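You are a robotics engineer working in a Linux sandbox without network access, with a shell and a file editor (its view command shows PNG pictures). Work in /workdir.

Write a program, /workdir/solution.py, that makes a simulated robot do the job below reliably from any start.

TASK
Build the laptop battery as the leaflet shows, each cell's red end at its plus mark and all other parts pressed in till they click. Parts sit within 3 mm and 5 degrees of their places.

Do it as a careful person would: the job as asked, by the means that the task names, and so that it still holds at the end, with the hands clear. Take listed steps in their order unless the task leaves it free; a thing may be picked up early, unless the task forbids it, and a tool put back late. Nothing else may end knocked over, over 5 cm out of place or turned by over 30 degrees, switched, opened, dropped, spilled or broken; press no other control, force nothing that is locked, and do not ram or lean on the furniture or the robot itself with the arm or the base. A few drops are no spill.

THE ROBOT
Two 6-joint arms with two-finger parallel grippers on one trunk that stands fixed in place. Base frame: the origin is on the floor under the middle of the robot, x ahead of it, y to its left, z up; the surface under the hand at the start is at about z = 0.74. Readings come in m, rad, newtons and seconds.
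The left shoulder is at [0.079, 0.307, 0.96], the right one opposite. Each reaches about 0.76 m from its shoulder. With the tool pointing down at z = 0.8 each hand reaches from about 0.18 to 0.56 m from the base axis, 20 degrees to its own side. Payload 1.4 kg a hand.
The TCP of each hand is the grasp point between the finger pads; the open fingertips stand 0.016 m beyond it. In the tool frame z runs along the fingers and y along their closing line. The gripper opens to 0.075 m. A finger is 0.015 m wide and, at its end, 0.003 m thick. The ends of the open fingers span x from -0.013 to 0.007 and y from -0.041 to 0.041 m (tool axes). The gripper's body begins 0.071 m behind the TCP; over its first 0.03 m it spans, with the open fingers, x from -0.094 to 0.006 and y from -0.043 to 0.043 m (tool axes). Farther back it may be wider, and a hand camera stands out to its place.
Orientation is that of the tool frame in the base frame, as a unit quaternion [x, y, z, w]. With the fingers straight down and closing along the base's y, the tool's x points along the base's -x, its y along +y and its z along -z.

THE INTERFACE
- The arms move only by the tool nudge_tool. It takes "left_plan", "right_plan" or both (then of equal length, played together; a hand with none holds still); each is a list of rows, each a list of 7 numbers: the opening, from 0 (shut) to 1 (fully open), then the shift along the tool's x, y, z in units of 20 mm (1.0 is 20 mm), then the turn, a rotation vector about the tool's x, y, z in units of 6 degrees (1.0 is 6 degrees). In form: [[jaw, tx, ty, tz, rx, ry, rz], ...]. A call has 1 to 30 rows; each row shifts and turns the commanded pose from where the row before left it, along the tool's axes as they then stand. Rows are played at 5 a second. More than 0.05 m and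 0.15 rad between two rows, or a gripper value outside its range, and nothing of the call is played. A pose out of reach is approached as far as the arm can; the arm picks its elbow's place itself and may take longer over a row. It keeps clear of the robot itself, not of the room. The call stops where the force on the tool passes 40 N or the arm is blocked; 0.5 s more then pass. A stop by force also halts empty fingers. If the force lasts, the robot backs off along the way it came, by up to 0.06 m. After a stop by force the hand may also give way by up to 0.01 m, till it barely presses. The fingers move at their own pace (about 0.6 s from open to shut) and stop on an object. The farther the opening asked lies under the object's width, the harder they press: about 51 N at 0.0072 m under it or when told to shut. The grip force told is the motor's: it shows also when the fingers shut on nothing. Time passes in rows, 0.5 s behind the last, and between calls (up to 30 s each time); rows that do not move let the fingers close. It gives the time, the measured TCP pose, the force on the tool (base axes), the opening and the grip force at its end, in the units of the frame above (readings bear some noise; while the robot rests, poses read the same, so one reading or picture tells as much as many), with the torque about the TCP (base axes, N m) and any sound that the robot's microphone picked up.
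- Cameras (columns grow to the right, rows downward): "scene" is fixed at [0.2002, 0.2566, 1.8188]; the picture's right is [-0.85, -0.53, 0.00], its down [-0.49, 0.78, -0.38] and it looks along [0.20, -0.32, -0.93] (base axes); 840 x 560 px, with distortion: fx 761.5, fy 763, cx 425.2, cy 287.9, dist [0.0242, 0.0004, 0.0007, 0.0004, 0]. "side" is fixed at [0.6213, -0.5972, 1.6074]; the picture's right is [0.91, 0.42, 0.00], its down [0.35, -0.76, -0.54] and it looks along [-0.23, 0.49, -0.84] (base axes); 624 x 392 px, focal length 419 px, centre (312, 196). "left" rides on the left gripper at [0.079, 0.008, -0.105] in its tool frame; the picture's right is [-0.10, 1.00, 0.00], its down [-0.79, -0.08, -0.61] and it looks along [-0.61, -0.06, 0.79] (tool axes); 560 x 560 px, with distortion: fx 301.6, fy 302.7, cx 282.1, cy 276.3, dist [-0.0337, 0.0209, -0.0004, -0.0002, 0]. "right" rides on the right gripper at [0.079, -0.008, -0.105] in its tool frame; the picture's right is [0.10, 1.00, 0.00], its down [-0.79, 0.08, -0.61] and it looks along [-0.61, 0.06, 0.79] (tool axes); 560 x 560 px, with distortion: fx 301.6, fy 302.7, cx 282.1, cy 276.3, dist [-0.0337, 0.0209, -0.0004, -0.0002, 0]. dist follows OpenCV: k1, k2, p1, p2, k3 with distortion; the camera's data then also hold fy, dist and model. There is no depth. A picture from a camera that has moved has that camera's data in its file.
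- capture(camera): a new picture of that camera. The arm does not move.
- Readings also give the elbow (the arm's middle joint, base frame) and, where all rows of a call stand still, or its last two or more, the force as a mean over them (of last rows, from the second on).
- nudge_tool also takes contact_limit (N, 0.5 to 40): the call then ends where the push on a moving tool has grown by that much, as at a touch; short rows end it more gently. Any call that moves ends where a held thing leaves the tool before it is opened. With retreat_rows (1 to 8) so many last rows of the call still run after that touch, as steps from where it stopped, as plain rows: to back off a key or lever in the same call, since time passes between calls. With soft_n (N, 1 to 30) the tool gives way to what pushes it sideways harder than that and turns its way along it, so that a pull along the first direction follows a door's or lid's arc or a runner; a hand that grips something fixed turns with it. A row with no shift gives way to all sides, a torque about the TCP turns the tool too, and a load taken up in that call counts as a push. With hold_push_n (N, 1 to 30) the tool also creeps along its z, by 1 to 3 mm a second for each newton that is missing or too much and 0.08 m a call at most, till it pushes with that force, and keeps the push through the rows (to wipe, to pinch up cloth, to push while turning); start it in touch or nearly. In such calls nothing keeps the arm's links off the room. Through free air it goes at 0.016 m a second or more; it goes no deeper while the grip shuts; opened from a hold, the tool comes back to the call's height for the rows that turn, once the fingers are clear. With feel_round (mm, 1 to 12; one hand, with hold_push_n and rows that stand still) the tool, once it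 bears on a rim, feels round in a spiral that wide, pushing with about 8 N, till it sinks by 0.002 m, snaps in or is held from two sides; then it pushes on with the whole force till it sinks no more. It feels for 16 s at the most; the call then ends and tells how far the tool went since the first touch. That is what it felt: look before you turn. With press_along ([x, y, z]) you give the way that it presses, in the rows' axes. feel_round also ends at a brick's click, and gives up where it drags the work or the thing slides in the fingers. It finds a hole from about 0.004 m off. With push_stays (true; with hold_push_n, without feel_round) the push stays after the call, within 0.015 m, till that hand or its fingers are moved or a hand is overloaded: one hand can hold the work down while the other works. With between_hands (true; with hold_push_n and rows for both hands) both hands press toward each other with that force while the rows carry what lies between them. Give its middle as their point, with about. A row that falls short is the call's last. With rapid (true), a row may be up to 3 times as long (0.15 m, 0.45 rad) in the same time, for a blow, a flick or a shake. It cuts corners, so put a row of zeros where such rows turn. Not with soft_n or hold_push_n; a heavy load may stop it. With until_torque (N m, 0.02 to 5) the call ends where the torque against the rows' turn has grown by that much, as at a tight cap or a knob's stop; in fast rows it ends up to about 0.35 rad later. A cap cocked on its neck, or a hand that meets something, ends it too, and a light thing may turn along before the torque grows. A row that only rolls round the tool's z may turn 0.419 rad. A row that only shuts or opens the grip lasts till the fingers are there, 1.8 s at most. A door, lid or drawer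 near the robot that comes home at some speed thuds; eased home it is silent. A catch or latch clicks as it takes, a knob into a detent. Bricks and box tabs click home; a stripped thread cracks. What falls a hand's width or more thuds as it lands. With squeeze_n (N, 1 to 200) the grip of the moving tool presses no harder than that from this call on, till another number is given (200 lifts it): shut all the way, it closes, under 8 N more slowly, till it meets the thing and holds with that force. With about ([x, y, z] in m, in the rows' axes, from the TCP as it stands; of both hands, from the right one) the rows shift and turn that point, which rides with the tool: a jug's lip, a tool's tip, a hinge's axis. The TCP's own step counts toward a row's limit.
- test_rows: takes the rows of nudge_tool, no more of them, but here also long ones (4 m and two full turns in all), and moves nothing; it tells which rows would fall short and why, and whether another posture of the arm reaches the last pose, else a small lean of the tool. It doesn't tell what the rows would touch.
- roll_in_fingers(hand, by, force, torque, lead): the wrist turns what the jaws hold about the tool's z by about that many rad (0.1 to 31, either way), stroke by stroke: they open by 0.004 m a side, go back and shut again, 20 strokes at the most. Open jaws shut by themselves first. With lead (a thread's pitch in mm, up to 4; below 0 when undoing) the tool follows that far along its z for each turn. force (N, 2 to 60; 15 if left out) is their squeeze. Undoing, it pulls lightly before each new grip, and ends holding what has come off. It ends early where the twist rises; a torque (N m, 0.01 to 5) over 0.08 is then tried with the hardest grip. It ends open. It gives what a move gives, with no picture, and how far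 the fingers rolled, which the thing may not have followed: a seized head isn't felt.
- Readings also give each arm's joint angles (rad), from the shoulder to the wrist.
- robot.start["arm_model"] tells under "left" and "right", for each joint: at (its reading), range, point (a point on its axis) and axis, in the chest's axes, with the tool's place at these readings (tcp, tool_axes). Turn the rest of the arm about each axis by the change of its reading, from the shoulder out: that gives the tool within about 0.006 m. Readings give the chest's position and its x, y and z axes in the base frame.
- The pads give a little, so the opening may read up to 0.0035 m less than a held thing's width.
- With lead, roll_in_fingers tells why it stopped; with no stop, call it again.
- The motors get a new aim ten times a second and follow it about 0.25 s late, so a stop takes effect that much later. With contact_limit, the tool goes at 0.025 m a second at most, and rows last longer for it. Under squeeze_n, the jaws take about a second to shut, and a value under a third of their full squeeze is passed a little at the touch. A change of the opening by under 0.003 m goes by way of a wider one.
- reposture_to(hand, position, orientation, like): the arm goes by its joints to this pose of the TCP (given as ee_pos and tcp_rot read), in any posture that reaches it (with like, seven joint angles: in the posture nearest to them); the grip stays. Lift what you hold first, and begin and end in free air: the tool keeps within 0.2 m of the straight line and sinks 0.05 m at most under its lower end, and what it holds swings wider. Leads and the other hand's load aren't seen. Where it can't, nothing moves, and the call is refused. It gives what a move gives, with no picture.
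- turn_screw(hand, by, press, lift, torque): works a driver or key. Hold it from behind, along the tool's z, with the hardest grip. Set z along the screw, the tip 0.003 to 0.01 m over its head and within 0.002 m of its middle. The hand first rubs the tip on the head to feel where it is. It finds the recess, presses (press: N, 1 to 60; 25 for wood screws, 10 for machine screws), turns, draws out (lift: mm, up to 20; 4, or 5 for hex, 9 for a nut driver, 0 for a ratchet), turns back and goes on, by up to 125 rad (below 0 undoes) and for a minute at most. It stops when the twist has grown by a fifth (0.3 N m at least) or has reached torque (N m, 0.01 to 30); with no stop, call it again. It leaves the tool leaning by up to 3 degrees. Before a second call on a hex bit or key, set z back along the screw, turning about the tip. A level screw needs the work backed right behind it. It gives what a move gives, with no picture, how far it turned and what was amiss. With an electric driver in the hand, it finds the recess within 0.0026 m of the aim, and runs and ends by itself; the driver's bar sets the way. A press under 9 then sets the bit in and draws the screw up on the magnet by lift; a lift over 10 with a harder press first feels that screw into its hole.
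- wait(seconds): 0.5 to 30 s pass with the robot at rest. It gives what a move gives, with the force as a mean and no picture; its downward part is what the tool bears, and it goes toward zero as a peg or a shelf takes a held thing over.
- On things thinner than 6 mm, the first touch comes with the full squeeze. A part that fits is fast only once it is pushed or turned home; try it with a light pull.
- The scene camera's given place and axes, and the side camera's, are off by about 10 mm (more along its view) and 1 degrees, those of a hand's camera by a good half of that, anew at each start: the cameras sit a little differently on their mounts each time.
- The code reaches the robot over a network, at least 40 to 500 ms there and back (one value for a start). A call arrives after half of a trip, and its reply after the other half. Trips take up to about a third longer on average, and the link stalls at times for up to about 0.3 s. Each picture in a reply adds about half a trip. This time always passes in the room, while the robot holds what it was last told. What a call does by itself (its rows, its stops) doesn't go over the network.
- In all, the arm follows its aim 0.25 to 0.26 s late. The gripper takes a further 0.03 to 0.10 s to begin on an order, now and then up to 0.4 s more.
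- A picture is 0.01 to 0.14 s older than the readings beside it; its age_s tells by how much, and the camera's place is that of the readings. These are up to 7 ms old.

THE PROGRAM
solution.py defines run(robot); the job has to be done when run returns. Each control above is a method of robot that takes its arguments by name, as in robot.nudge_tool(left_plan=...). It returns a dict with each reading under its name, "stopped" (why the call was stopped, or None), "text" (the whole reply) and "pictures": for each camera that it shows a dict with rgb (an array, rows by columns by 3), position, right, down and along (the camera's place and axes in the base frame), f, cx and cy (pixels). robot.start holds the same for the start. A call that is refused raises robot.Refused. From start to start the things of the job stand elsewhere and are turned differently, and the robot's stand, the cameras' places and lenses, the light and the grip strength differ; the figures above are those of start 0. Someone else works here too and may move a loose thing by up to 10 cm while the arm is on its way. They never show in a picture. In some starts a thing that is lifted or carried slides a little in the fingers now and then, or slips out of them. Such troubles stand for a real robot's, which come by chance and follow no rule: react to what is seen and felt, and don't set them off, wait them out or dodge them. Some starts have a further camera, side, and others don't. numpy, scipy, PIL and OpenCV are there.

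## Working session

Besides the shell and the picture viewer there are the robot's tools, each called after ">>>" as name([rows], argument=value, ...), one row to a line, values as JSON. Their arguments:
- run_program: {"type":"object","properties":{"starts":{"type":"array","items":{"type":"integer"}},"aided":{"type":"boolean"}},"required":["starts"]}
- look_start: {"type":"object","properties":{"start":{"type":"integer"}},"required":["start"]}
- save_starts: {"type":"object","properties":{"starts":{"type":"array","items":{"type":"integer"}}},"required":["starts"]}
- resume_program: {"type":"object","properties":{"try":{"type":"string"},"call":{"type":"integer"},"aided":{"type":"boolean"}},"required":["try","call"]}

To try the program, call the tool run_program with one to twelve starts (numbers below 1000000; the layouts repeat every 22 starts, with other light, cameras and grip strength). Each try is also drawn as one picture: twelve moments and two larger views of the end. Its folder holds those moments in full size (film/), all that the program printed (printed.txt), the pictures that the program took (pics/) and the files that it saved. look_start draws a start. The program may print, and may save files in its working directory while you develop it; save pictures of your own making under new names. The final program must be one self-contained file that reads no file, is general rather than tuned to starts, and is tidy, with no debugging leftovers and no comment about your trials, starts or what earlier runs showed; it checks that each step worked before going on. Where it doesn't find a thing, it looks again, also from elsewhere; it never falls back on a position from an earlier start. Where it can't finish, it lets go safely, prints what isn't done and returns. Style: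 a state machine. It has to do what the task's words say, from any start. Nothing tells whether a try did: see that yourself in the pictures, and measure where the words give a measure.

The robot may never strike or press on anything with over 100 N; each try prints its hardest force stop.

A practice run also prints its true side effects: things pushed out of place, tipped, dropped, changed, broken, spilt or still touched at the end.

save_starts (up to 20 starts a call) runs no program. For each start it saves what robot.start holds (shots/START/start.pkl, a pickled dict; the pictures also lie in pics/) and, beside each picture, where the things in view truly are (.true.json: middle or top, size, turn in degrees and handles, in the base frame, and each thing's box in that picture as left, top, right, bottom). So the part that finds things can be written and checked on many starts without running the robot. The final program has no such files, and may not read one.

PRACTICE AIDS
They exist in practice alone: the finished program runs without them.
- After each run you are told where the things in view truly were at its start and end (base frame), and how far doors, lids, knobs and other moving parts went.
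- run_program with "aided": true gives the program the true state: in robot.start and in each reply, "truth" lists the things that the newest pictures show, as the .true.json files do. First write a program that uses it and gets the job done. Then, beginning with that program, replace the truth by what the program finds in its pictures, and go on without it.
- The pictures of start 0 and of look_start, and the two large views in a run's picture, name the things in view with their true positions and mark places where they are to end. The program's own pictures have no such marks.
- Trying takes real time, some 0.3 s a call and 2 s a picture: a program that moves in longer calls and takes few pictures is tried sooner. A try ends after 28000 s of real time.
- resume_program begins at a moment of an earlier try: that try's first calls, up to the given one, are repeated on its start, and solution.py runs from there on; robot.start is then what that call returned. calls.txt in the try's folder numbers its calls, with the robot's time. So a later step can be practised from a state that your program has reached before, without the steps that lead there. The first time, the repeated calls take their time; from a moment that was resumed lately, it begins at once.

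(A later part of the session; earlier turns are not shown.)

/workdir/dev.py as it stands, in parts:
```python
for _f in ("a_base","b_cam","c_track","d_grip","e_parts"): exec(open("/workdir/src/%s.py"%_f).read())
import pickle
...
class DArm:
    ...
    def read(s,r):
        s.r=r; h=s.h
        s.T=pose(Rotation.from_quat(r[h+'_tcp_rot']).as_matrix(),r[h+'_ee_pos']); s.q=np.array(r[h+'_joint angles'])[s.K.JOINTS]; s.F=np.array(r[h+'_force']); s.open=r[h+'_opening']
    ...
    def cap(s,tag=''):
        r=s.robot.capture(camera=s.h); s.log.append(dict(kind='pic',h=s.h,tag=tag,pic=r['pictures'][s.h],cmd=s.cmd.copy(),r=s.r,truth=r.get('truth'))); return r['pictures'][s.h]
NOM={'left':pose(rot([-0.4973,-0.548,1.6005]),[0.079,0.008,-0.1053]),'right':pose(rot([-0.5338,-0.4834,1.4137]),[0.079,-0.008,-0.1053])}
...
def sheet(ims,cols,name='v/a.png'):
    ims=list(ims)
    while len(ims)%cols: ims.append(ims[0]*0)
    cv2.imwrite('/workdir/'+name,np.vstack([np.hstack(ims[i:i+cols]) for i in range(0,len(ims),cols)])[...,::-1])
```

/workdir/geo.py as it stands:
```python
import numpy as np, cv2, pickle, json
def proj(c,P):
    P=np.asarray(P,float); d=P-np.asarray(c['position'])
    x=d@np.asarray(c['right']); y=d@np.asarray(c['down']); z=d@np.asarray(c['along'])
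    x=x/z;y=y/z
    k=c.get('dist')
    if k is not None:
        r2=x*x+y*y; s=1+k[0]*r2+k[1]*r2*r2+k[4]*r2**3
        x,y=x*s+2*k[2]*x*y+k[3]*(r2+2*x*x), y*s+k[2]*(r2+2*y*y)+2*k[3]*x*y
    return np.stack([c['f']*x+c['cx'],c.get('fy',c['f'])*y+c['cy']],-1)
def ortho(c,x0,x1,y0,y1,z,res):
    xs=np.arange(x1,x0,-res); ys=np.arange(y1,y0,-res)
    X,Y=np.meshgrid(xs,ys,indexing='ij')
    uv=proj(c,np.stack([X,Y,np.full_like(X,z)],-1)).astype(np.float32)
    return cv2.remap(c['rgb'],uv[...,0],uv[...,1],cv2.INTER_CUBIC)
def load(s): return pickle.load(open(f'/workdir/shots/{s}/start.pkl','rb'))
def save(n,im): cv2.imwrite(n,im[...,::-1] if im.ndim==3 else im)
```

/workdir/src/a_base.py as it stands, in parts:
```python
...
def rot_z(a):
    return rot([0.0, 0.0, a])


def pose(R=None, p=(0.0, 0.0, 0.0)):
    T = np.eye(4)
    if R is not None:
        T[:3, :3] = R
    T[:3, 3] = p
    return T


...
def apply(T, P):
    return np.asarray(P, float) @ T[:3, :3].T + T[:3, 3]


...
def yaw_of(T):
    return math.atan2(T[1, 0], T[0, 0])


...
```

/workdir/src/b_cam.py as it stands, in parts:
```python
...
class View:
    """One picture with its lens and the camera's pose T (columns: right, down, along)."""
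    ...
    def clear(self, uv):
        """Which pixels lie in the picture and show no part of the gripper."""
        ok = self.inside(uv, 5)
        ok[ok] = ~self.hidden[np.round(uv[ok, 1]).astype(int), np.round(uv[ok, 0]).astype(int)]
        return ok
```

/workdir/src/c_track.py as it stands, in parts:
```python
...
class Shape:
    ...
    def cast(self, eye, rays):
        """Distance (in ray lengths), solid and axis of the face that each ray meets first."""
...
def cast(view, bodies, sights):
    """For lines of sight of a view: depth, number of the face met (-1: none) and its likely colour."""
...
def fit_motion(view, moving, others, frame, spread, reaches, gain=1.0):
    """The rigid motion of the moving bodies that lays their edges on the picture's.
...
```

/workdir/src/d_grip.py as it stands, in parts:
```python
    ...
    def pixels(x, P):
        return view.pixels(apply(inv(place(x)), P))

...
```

```bash
cd /workdir
cat > src/f_see.py <<'E'


# ---------------------------------------------------------------- finding things

TABLE_Z = 0.74
TRAY_FLOOR = 7.5 * MM
AREA = (0.10, 0.86, -0.52, 0.56)


def area_grid(cell):
    xs, ys = np.arange(AREA[0], AREA[1], cell), np.arange(AREA[2], AREA[3], cell)
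    return np.stack(np.meshgrid(xs, ys, indexing="ij"), -1)


def from_above(view, grid, z, image=None):
    """The picture laid on the level z, and where it shows that level."""
    C = apply(inv(view.T), np.concatenate([grid, np.full(grid.shape[:-1] + (1,), z)], -1))
    uv = view.pixels(C).astype(np.float32)
    ok = (C[..., 2] > 0.03) & (abs(C[..., :2]).max(-1) < 1.1 * C[..., 2]) & view.clear(uv)
    return cv2.remap(view.tone if image is None else image, uv[..., 0], uv[..., 1], cv2.INTER_LINEAR), ok


def find_tray(view):
    """The tray's likeliest pose in a picture, and the share of its edges that match there."""
    cell, z = 2.5 * MM, TABLE_Z + TRAY_FLOOR
    grid = area_grid(cell)
    top, ok = from_above(view, grid, z, cv2.GaussianBlur(view.tone, (0, 0), 0.8))
    top[~ok] = np.sqrt(COLOURS["mat"])
    span = np.arange(-62, 63) * cell
    eye = np.array([0.0, 0.0, 5.0])
    spots = np.stack(np.meshgrid(span, span, [0.0], indexing="ij"), -1).reshape(-1, 3)
    depth, solid, _ = TRAY.cast(eye, spots - eye)
    drawn = np.sqrt(np.where(np.isfinite(depth)[:, None], TRAY.colours[solid], COLOURS["mat"])).astype(np.float32)
    drawn = cv2.GaussianBlur(drawn.reshape(125, 125, 3), (0, 0), 0.8)
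    inner = (abs(spots - (0.005, 0, 0)) <= (0.046, 0.154, 1)).all(1).reshape(125, 125).astype(np.float32)

    def contrast(image):
        return image - cv2.GaussianBlur(image, (0, 0), 5)

    top, drawn = contrast(top), contrast(drawn) * inner[..., None]
    energy, scored = (top ** 2).sum(2), []
    for degrees in range(0, 180, 4):
        turn = cv2.getRotationMatrix2D((62, 62), degrees, 1)
        pattern, window = cv2.warpAffine(drawn, turn, (125, 125)), cv2.warpAffine(inner, turn, (125, 125))
        score = cv2.matchTemplate(top, pattern, cv2.TM_CCORR) / np.sqrt(cv2.matchTemplate(energy, window, cv2.TM_CCORR) + 500)
        i, j = np.unravel_index(score.argmax(), score.shape)
        scored.append((score[i, j], degrees, grid[i + 62, j + 62]))
    _, degrees, at = max(scored, key=lambda s: s[0])
    fits = []
    for flip in (0, math.pi):
        R = rot_z(math.radians(degrees) + flip)
        T = pose(R, np.r_[at, z] + (R[:, 0] * -0.01 if flip else 0))
        for _ in range(2):
            T = fit_motion(view, [(TRAY, T)], [], T, [0.005, 0.005, 0.005, 0.01, 0.01, 0.05], [6, 3, 2])[0] @ T
        share = fit_motion(view, [(TRAY, T)], [], T, [0.001] * 3 + [0.003] * 3, [2])[1]
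        fits.append((share, T))
    share, T = max(fits, key=lambda f: f[0])
    return T, share
E
sed -i 's#"e_parts")#"e_parts","f_see")#' dev.py; export OMP_NUM_THREADS=1
cat > t17.py <<'E'
exec(open('dev.py').read())
import geo
out={}; ims=[]
for s in range(22):
    st=pickle.load(open(f'shots/{s}/start.pkl','rb')); res=[]; t=time.time()
    for c in ('scene','side'):
        if c in st['pictures']: T,sh=find_tray(View(st['pictures'][c])); res.append((sh,T))
    print(s,[(round(sh,2),T[:3,3].round(3).tolist(),round(np.degrees(yaw_of(T)))) for sh,T in res],round(time.time()-t,1))
    out[s]=max(res,key=lambda r:r[0])[1]
    if s>=9:
        im=geo.ortho(st['pictures']['scene'],0.13,0.85,-0.47,0.47,0.745,0.002).copy(); cv2.putText(im,str(s),(5,30),0,1,(255,255,0),2); ims.append(im)
pickle.dump(out,open('trays.pkl','wb')); sheet(ims,4)
E
python3 t17.py
```

```text
0 [(0.9, [0.429, -0.103, 0.751], 0), (0.79, [0.463, -0.098, 0.752], 0)] 3.4
1 [(0.6, [0.361, -0.04, 0.775], 0), (0.75, [0.359, -0.05, 0.755], 0)] 3.2
2 [(0.19, [0.254, 0.165, 0.738], -1), (0.93, [0.407, 0.005, 0.751], 0)] 3.2
3 [(0.8, [0.411, 0.066, 0.77], 0), (0.82, [0.414, 0.047, 0.748], 1)] 3.3
4 [(0.81, [0.45, -0.047, 0.753], -1), (0.88, [0.462, -0.054, 0.756], 0)] 4.6
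5 [(0.85, [0.503, -0.059, 0.768], -1), (0.66, [0.501, -0.049, 0.771], 0)] 3.5
6 [(0.86, [0.404, 0.058, 0.752], -1), (0.89, [0.402, 0.059, 0.75], 0)] 3.3
7 [(0.9, [0.511, -0.077, 0.764], 1), (0.76, [0.501, -0.104, 0.757], 0)] 3.4
8 [(0.68, [0.397, 0.016, 0.762], 0), (0.81, [0.396, -0.003, 0.761], 1)] 3.1
9 [(0.64, [0.419, -0.068, 0.759], 1), (0.69, [0.411, -0.04, 0.763], 0)] 3.0
10 [(0.26, [0.289, 0.374, 0.753], 91), (0.91, [0.342, 0.071, 0.748], -1)] 2.6
11 [(0.13, [0.266, -0.332, 0.747], 180), (0.16, [0.271, -0.258, 0.743], -180)] 2.5
12 [(0.81, [0.417, 0.035, 0.763], 2), (0.83, [0.409, 0.037, 0.756], 0)] 2.7
13 [(0.66, [0.505, 0.055, 0.76], 0), (0.75, [0.512, 0.05, 0.756], 0)] 1.9
14 [(0.74, [0.399, 0.054, 0.761], 0), (0.55, [0.399, 0.059, 0.754], 0)] 1.4
15 [(0.9, [0.37, 0.051, 0.764], 1), (0.88, [0.358, 0.049, 0.753], 0)] 1.4
16 [(0.91, [0.523, -0.107, 0.782], 0), (0.8, [0.503, -0.101, 0.762], 0)] 1.4
17 [(0.63, [0.417, -0.005, 0.775], 0), (0.57, [0.392, 0.006, 0.763], 1)] 1.4
18 [(0.65, [0.451, 0.04, 0.762], 0), (0.23, [0.301, 0.199, 0.755], 0)] 1.4
19 [(0.79, [0.466, 0.088, 0.753], 0), (0.9, [0.449, 0.092, 0.765], 0)] 1.5
20 [(0.16, [0.456, 0.324, 0.755], 89), (0.81, [0.408, 0.055, 0.753], -1)] 1.4
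21 [(0.85, [0.401, 0.033, 0.748], 0), (0.88, [0.402, 0.047, 0.744], 0)] 1.5
```

View /workdir/v/a.png

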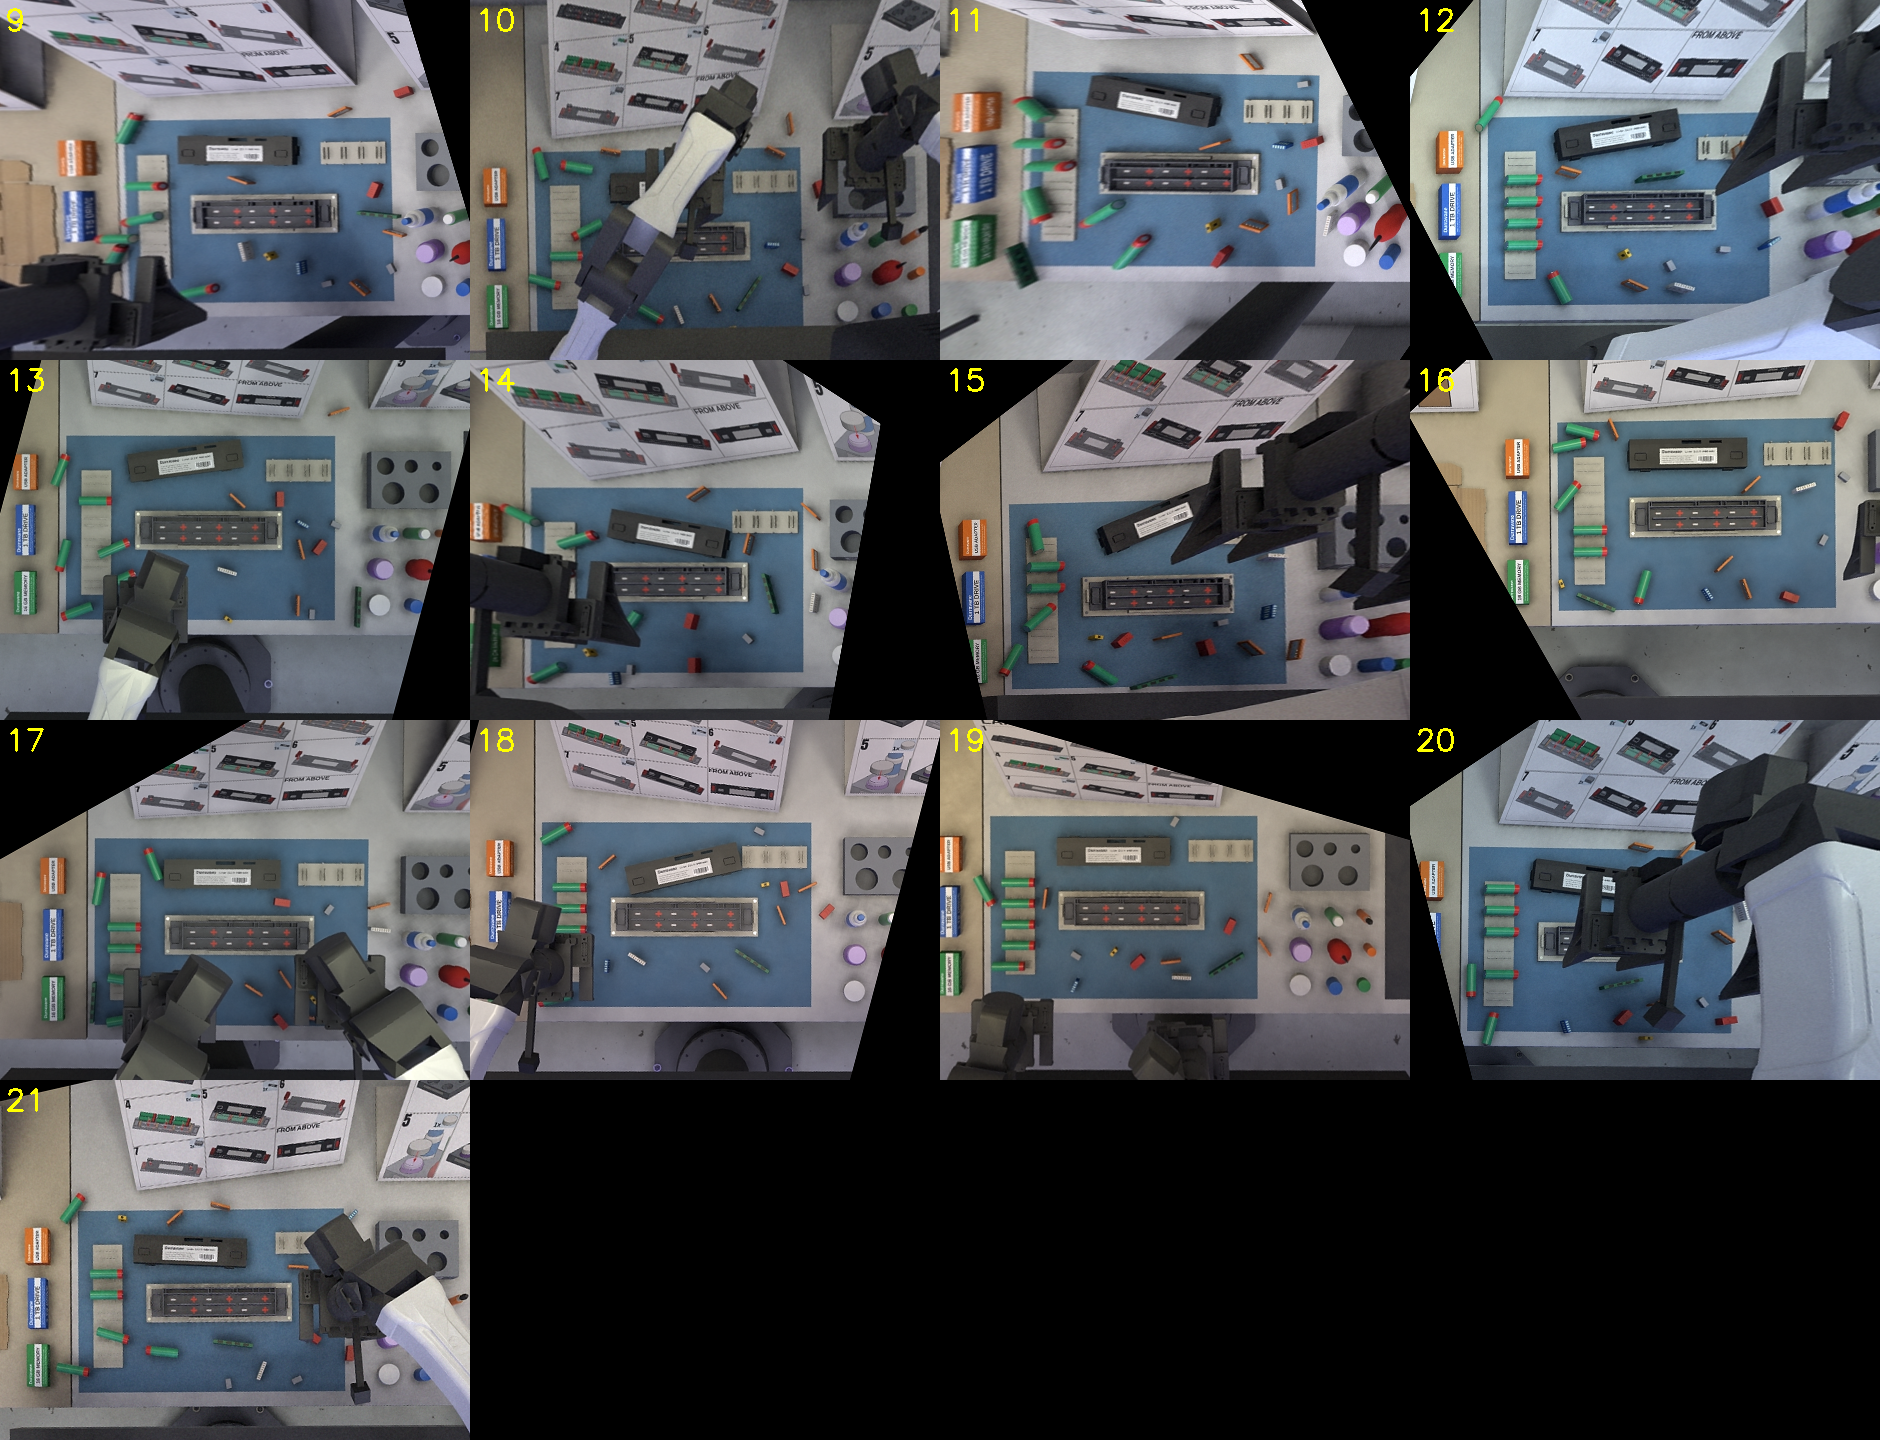

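```bash
cd /workdir; ls; wc -l src/*.py dev.py
```

```text
cal0.pkl
dev.py
geo.py
peek.py
pics
poses0.pkl
runs
shots
solution.py
src
start0
t1.py
t10.py
t11.py
t12.py
t13.py
t14.py
t15.py
t16.py
t17.py
t2.py
t3.py
t4.py
t5.py
t6.py
t7.py
t8.py
t9.py
traypar.pkl
trays.pkl
v
  157 src/a_base.py
   54 src/b_cam.py
  203 src/c_track.py
   82 src/d_grip.py
   22 src/e_parts.py
   58 src/f_see.py
   47 dev.py
  623 total
```

```bash
cd /workdir; cat src/a_base.py src/b_cam.py src/c_track.py
```

```text
import math
import time

import cv2
import numpy as np
from scipy.optimize import least_squares
from scipy.spatial.transform import Rotation

MM = 0.001
UP = np.array([0.0, 0.0, 1.0])


# ---------------------------------------------------------------- geometry

def unit(v):
    v = np.asarray(v, float)
    return v / np.linalg.norm(v, axis=-1, keepdims=True)


def rot(vec):
    return cv2.Rodrigues(np.asarray(vec, float).reshape(3, 1))[0]


def rotvec(R):
    return Rotation.from_matrix(R).as_rotvec()


def rot_z(a):
    return rot([0.0, 0.0, a])


def pose(R=None, p=(0.0, 0.0, 0.0)):
    T = np.eye(4)
    if R is not None:
        T[:3, :3] = R
    T[:3, 3] = p
    return T


def inv(T):
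    return pose(T[:3, :3].T, -T[:3, :3].T @ T[:3, 3])


def apply(T, P):
    return np.asarray(P, float) @ T[:3, :3].T + T[:3, 3]


def shifted(T, d):
    return pose(T[:3, :3], T[:3, 3] + np.asarray(d, float))


def twist(x):
    return pose(rot(x[3:]), x[:3])


def yaw_of(T):
    return math.atan2(T[1, 0], T[0, 0])


def wrap(a, period=2 * math.pi):
    return (a + period / 2) % period - period / 2


def gap(A, B):
    """Distance and angle between two poses."""
    return np.linalg.norm(A[:3, 3] - B[:3, 3]), np.linalg.norm(rotvec(A[:3, :3].T @ B[:3, :3]))


def blend(A, B, s):
    turn = rotvec(A[:3, :3].T @ B[:3, :3])
    return pose(A[:3, :3] @ rot(s * turn), A[:3, 3] + s * (B[:3, 3] - A[:3, 3]))


class Kinematics:
    """Forward and inverse kinematics of one arm, from robot.start["arm_model"]."""

    JOINTS = [0, 1, 3, 4, 5, 6]

    def __init__(self, model, chest):
        pick = self.JOINTS
        self.at = np.array(model["at"])[pick]
        self.low, self.high = np.array(model["range"])[pick].T
        self.points = apply(chest, np.array(model["point"])[pick])
        self.axes = unit(np.array(model["axis"])[pick] @ chest[:3, :3].T)
        u, _, vt = np.linalg.svd(np.array(model["tool_axes"]).T)
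        self.tool = chest @ pose(u @ vt, model["tcp"])
        P, A = self.points, self.axes
        along = np.linalg.lstsq(np.c_[A[4], -A[5]], P[5] - P[4], rcond=None)[0]
        wrist = P[5] + along[1] * A[5]
        self.wrist_in_tool = apply(inv(self.tool), wrist)
        self.base = P[0]
        out = unit(np.cross(A[1], UP))
        self.azimuth = math.atan2(out[1], out[0])
        flat = [complex((p - P[0]) @ out, p[2]) for p in (P[1], P[2], P[3], wrist)]
        self.shoulder = flat[0]
        self.links = np.diff(flat)
        self.lean = math.asin(self.tool[:3, 2] @ A[1])
        self.heading = complex(self.tool[:3, 2] @ out, self.tool[2, 2])
        self.heading /= abs(self.heading)
        self.lean_sign = np.sign(np.cross(A[4], self.tool[:3, 2]) @ A[1])
        self.roll_sign = np.sign(A[5] @ self.tool[:3, 2])
        self.roll = math.atan2(A[1] @ self.tool[:3, 0], A[1] @ self.tool[:3, 1])

    def frames(self, q):
        """The motion of each link away from the model's posture."""
        T, out = np.eye(4), []
        for p, a, d in zip(self.points, self.axes, q - self.at):
            R = rot(a * d)
            T = T @ pose(R, p - R @ p)
            out.append(T)
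        return out

    def forward(self, q):
        return self.frames(q)[-1] @ self.tool

    def jacobian(self, q):
        frames = self.frames(q)
        tip = (frames[-1] @ self.tool)[:3, 3]
        axes = np.array([F[:3, :3] @ a for F, a in zip(frames, self.axes)])
        points = np.array([apply(F, p) for F, p in zip(frames, self.points)])
        return np.c_[np.cross(axes, tip - points), axes].T

    def solve(self, T):
        """Joint angles for a stack of poses, and how much room (rad) is left to the nearest limit."""
        R = T[..., :3, :3]
        w = R @ self.wrist_in_tool + T[..., :3, 3]
        d = w - self.base
        azimuth = np.arctan2(d[..., 1], d[..., 0])
        out = np.stack([np.cos(azimuth), np.sin(azimuth), 0 * azimuth], -1)
        side = np.stack([-np.sin(azimuth), np.cos(azimuth), 0 * azimuth], -1)
        z = R[..., 2]
        heading = (z * out).sum(-1) + 1j * z[..., 2]
        turn = heading / np.maximum(abs(heading), 1e-9) / self.heading
        reach = np.hypot(d[..., 0], d[..., 1]) + 1j * w[..., 2] - turn * self.links[2] - self.shoulder
        a, b = abs(self.links[:2])
        cosine = (abs(reach) ** 2 - a * a - b * b) / (2 * a * b)
        bend = np.arccos(np.clip(cosine, -1, 1))
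        upper = np.angle(reach) + np.arctan2(b * np.sin(bend), a + b * np.cos(bend))
        first = wrap(np.angle(self.links[0]) - upper)
        second = wrap(np.angle(self.links[1]) - upper + bend)
        lean = np.arcsin(np.clip((z * side).sum(-1), -1, 1))
        roll = np.arctan2((side * R[..., 0]).sum(-1), (side * R[..., 1]).sum(-1))
        q = self.at + np.stack([self.axes[0, 2] * (azimuth - self.azimuth), first, second - first,
                                wrap(-np.angle(turn) - second), self.lean_sign * (lean - self.lean),
                                self.roll_sign * (roll - self.roll)], -1)
        q[..., 5] = wrap(q[..., 5])
        room = np.minimum(q - self.low, self.high - q).min(-1)
        return q, np.minimum(room, np.where(cosine < 1, bend - 0.15, 0.85 - cosine))

    def inverse(self, T):
        """Joint angles for one pose, polished on the full model."""
        q, room = self.solve(T)
        if room > 0:
            now = self.forward(q)
            miss = np.r_[T[:3, 3] - now[:3, 3], rotvec(T[:3, :3] @ now[:3, :3].T)]
            q = q + np.linalg.solve(self.jacobian(q), miss)
        return q, float(room)


# ---------------------------------------------------------------- cameras

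class View:
    """One picture with its lens and the camera's pose T (columns: right, down, along)."""

    def __init__(self, picture):
        self.rgb = np.ascontiguousarray(picture["rgb"])
        self.height, self.width = self.rgb.shape[:2]
        self.tone = np.sqrt(self.rgb.astype(np.float32) + 4)
        self.hidden = np.zeros((self.height, self.width), bool)
        u, _, vt = np.linalg.svd(np.array([picture[k] for k in ("right", "down", "along")], float).T)
        self.told = pose(u @ vt, picture["position"])
        self.T = self.told.copy()
        self.focal = np.array([picture["f"], picture.get("fy", picture["f"])], float)
        self.centre = np.array([picture["cx"], picture["cy"]], float)
        self.dist = np.array(picture.get("dist", np.zeros(5)), float)

    def _distort(self, xy):
        k1, k2, p1, p2, k3 = self.dist
        x, y = xy[..., 0], xy[..., 1]
        r2 = np.minimum(x * x + y * y, 4.0)
        s = 1 + r2 * (k1 + r2 * (k2 + r2 * k3))
        return np.stack([x * s + 2 * p1 * x * y + p2 * (r2 + 2 * x * x),
                         y * s + 2 * p2 * x * y + p1 * (r2 + 2 * y * y)], -1)

    def pixels(self, C):
        """Pixels of points given in the camera's own frame."""
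        return self._distort(C[..., :2] / np.maximum(C[..., 2:], 1e-3)) * self.focal + self.centre

    def project(self, P):
        return self.pixels(apply(inv(self.T), P))

    def sights(self, uv):
        """Lines of sight (z = 1) of pixels, in the camera's own frame."""
        goal = (np.asarray(uv, float) - self.centre) / self.focal
        xy = goal.copy()
        for _ in range(6):
            xy += goal - self._distort(xy)
        return np.concatenate([xy, np.ones(xy.shape[:-1] + (1,))], -1)

    def on_plane(self, uv, z):
        rays = self.sights(uv) @ self.T[:3, :3].T
        return self.T[:3, 3] + rays * ((z - self.T[2, 3]) / np.minimum(rays[..., 2], -1e-3))[..., None]

    def inside(self, uv, margin=0):
        return ((uv >= margin) & (uv <= (self.width - 1 - margin, self.height - 1 - margin))).all(-1)

    def clear(self, uv):
        """Which pixels lie in the picture and show no part of the gripper."""
        ok = self.inside(uv, 5)
        ok[ok] = ~self.hidden[np.round(uv[ok, 1]).astype(int), np.round(uv[ok, 0]).astype(int)]
        return ok


# ---------------------------------------------------------------- model fitting

COLOURS = {
    "tray": (70, 68, 70), "rim": (92, 90, 100), "jig": (185, 180, 168), "plus": (215, 85, 70), "minus": (205, 200, 200),
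    "orange": (225, 135, 70), "steel": (150, 155, 165), "board": (60, 135, 95), "chip": (50, 52, 55),
    "white": (215, 210, 208), "gold": (150, 115, 70), "blue": (55, 105, 175), "lamp": (185, 220, 180),
    "yellow": (215, 175, 60), "green": (70, 170, 125), "red": (195, 65, 60), "lid": (58, 56, 55),
    "label": (215, 212, 210), "grey": (135, 135, 140), "mat": (85, 120, 145),
}
SIDE_SHADE = np.array([0.58, 0.60, 0.72])


class Shape:
    """Boxes (colour, x0, x1, y0, y1, z0, z1), in mm; if round, the rods along x that fill them."""

    def __init__(self, solids, round_=False, spacing=1.5):
        box = np.array([s[1:] for s in solids], float).reshape(-1, 3, 2) * MM
        self.low, self.high = box.min(2), box.max(2)
        self.colours = np.array([COLOURS[s[0]] for s in solids], float)
        self.round = round_
        self.least, self.most = self.low.min(0), self.high.max(0)
        self.size = self.most - self.least
        self.corners = np.array([[x, y, z] for x in (0, 1) for y in (0, 1) for z in (0, 1)]) * self.size + self.least
        rows = []
        for i, size in enumerate(self.high - self.low):
            for axis in np.nonzero(size > 1.2 * MM)[0]:
                b, c = (axis + 1) % 3, (axis + 2) % 3
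                n = max(1, round(size[axis] / MM / spacing))
                for u in (0, 1)[int(size[b] < 0.3 * MM):]:
                    for w in (0, 1)[int(size[c] < 0.3 * MM):]:
                        rows += [(i, axis, *np.roll([(k + 0.5) / n, u, w], axis)) for k in range(n)]
        rows = np.array(rows)
        self.solid, self.axis, self.share = rows[:, 0].astype(int), rows[:, 1].astype(int), rows[:, 2:]
        self.points = self.low[self.solid] + self.share * (self.high - self.low)[self.solid]

    def edges(self, eye):
        """Points on the edges and outlines as seen from eye, and the edges' directions."""
        if not self.round:
            return self.points, np.eye(3)[self.axis]
        points, ways = [], []
        a = np.linspace(0, 2 * math.pi, 40, endpoint=False)
        for low, high in zip(self.low, self.high):
            r = high[1]
            for x in (low[0], high[0]):
                points.append(np.c_[x + 0 * a, r * np.cos(a), r * np.sin(a)])
                ways.append(np.c_[0 * a, -np.sin(a), np.cos(a)])
            xs = np.arange(low[0] + MM, high[0] - 0.5 * MM, 2 * MM)
            for side in (-1, 1):
                b = math.atan2(eye[2], eye[1]) + side * math.acos(min(1.0, r / math.hypot(eye[1], eye[2])))
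                points.append(np.c_[xs, 0 * xs + r * math.cos(b), 0 * xs + r * math.sin(b)])
                ways.append(np.tile([1.0, 0.0, 0.0], (len(xs), 1)))
        return np.vstack(points), np.vstack(ways)

    def cast(self, eye, rays):
        """Distance (in ray lengths), solid and axis of the face that each ray meets first."""
        rays = np.where(abs(rays) < 1e-9, 1e-9, rays).astype(np.float32)
        low, high = (self.low - eye).astype(np.float32), (self.high - eye).astype(np.float32)
        enter, leave = [], []
        for k in range(1 if self.round else 3):
            a, b = low[:, k] / rays[:, k:k + 1], high[:, k] / rays[:, k:k + 1]
            enter.append(np.minimum(a, b))
            leave.append(np.maximum(a, b))
        if self.round:
            a = (rays[:, 1:].astype(float) ** 2).sum(1)[:, None]
            b = (rays[:, 1:] @ eye[1:])[:, None]
            square = b * b - a * (eye[1:] @ eye[1:] - self.high[:, 1] ** 2)
            root = np.sqrt(np.maximum(square, 0))
            enter.append((-b - root) / a)
            leave.append(np.where(square > 0, (root - b) / a, -1))
        near, far = enter[0], leave[0]
        for a, b in zip(enter[1:], leave[1:]):
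            near, far = np.maximum(near, a), np.minimum(far, b)
        near = np.where((far >= near) & (near > 0), near, np.inf)
        rows, solid = np.arange(len(rays)), near.argmin(1)
        return near[rows, solid], solid, np.argmax([e[rows, solid] for e in enter], 0)


def cast(view, bodies, sights):
    """For lines of sight of a view: depth, number of the face met (-1: none) and its likely colour."""
    depth, face, colour = np.full(len(sights), np.inf), np.full(len(sights), -1), np.zeros((len(sights), 3))
    for number, (shape, T) in enumerate(bodies):
        D = inv(T) @ view.T
        eye, rays = D[:3, 3], sights @ D[:3, :3].T
        safe = np.where(abs(rays) < 1e-9, 1e-9, rays)
        a, b = (shape.least - eye) / safe, (shape.most - eye) / safe
        k = np.nonzero(np.minimum(a, b).max(1) <= np.maximum(a, b).min(1))[0]
        if not len(k):
            continue
        t, solid, axis = shape.cast(eye, rays[k])
        first = t < depth[k]
        k, t, solid, axis = k[first], t[first], solid[first], axis[first]
        facing = rays[k, axis] < 0
        level = np.maximum(T[2, axis] * np.where(facing, 1, -1), 0)
        if shape.round:
            level = np.where(axis == 1, 0.6, level)
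            facing |= axis == 1
        depth[k], face[k] = t, number * 1000 + solid * 6 + axis * 2 + facing
        colour[k] = shape.colours[solid] * (SIDE_SHADE + level[:, None] * (1 - SIDE_SHADE))
    return depth, face, colour


PROFILE = np.arange(-2.75, 2.8, 0.5)


def edge_matches(view, moving, others, reach, learn, most=700):
    """Match the colour profiles across the visible model edges with the picture.

    Gives the edge points, their normals in the picture, and each one's candidate shifts and their merits."""
    bodies = moving + others
    points, ways = [], []
    for shape, T in moving:
        P, W = shape.edges(apply(inv(T), view.T[:3, 3]))
        points.append(apply(T, P))
        ways.append(W @ T[:3, :3].T)
    points, ways = np.vstack(points), np.vstack(ways)
    C = apply(inv(view.T), points)
    uv = view.pixels(C)
    k = np.nonzero((C[:, 2] > 0.03) & view.clear(uv))[0]
    k = k[np.random.default_rng(0).permutation(len(k))[:5 * most]]
    k = k[cast(view, bodies, C[k] / C[k, 2:])[0] > C[k, 2] - 0.4 * MM]
    along = view.project(points[k] + 1e-4 * ways[k]) - uv[k]
    along /= np.maximum(np.linalg.norm(along, axis=1, keepdims=True), 1e-9)
    k, along = k[:most], along[:most]
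    if len(k) < 6:
        return None
    points, uv, normal = points[k], uv[k], np.c_[-along[:, 1], along[:, 0]]
    spots = uv[:, None] + PROFILE[:, None] * normal[:, None]
    _, face, colour = cast(view, bodies, view.sights(spots.reshape(-1, 2)))
    face, colour = face.reshape(len(k), -1), np.sqrt(colour.reshape(len(k), -1, 3) + 4)

    steps = int(2 * reach) + 1
    offsets = np.arange(-steps - 5.5, steps + 6) * 0.5
    seen = 0
    for side in (-1, 0, 1):
        at = (uv[:, None] + side * along[:, None] + offsets[:, None] * normal[:, None]).astype(np.float32)
        seen = seen + cv2.remap(view.tone, at[..., 0], at[..., 1], cv2.INTER_LINEAR,
                                borderMode=cv2.BORDER_REPLICATE) / 3
    here = seen[:, steps:steps + len(PROFILE)]
    if learn:
        padded = np.pad(face, ((0, 0), (2, 2)), mode="edge")
        core = (padded[:, :-4] == face) & (padded[:, 4:] == face) & (padded[:, 3:-1] == face)
        for f in np.unique(face[core]):
            if f >= 0 and (core & (face == f)).sum() >= 6:
                colour[face == f] = np.median(here[core & (face == f)], 0)
    behind = np.where((PROFILE < 0)[None, :, None], seen[:, None, 0], seen[:, None, -1])
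    if learn:
        behind = np.where((PROFILE < 0)[None, :, None], here[:, None, 0], here[:, None, -1])
    colour = np.where((face < 0)[..., None], behind, colour)
    model = (colour + 0.5 * (np.r_["1", colour[:, :1], colour[:, :-1]] + np.r_["1", colour[:, 1:], colour[:, -1:]])) / 2
    model -= model.mean(1, keepdims=True)
    energy = (model ** 2).sum((1, 2))
    real = (energy > 1.5) & (abs(colour[:, 5] - colour[:, 6]).sum(1) > 0.4)
    if real.sum() < 6:
        return None
    windows = np.lib.stride_tricks.sliding_window_view(seen[real], len(PROFILE), axis=1)
    windows = windows - windows.mean(3, keepdims=True)
    product = np.einsum("nsck,nkc->ns", windows, model[real])
    energy = energy[real, None]
    match = product / np.sqrt(energy * ((windows ** 2).sum((2, 3)) + 0.6 + 0.04 * energy))
    a, b, c = product[:, :-2], product[:, 1:-1], product[:, 2:]
    shift = 0.5 * (np.arange(1 - steps, steps) + np.clip(0.5 * (a - c) / np.minimum(a - 2 * b + c, -1e-6), -1, 1))
    merit = np.where((b > a) & (b >= c), np.clip((match[:, 1:-1] - 0.45) / 0.45, 0, 1) ** 2, 0)
    best = np.argsort(-merit, 1)[:, :4]
    return points[real], normal[real], np.take_along_axis(shift, best, 1), np.take_along_axis(merit, best, 1)


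def fit_motion(view, moving, others, frame, spread, reaches, gain=1.0):
    """The rigid motion of the moving bodies that lays their edges on the picture's.

    spread is its prior deviation (shift, turn) in the axes of frame. Gives the motion, the share of
    edge points that match, and the information matrix of the picture alone."""
    x, prior = np.zeros(6), np.diag(1 / np.asarray(spread, float) ** 2)
    share, information, back = 0.0, np.zeros((6, 6)), inv(frame)
    for turn, reach in enumerate(reaches):
        M = frame @ twist(x) @ back
        found = edge_matches(view, [(s, M @ T) for s, T in moving], others, reach, turn > 0 and reach < 4)
        if found is None:
            return M, 0.0, np.zeros((6, 6))
        points, normal, shift, merit = found
        local, uv = apply(inv(M @ frame), points), view.project(points)
        J = np.stack([((view.project(apply(frame @ twist(x + 1e-5 * e), local)) - uv) * normal).sum(1) / 1e-5
                      for e in np.eye(6)], 1)
        expected = np.zeros(len(J))
        if reach >= 4:
            grid = np.mgrid[-reach:reach + 0.1, -reach:reach + 0.1].reshape(2, -1)
            table = np.arange(-1.5 * reach, 1.5 * reach + 0.6, 0.5)
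            votes = (merit[..., None] * np.exp(-0.5 * ((shift[..., None] - table) / (0.8 + reach / 8)) ** 2)).max(1)
            index = np.round((normal @ grid - table[0]) * 2).astype(int)
            score = np.take_along_axis(votes, index, 1).sum(0) * (1 - 0.08 * (grid ** 2).sum(0) / reach ** 2)
            expected = normal @ grid[:, score.argmax()]
        for width in np.geomspace(max(reach / 3, 0.9), 0.6, 8):
            weight = merit * np.exp(-0.5 * ((shift - expected[:, None]) / width) ** 2)
            weight /= weight.sum(1, keepdims=True) + 0.15
            total = weight.sum(1)
            scale = gain / max(width, 0.8) ** 2
            information = scale * (J * total[:, None]).T @ J
            step = np.linalg.solve(information + prior, scale * J.T @ (weight * shift).sum(1) - prior @ x)
            expected = J @ step
        x += step
        share = float(((merit > 0.25) & (abs(shift - expected[:, None]) < 1.0)).any(1).mean())
    return frame @ twist(x) @ back, share, information
```

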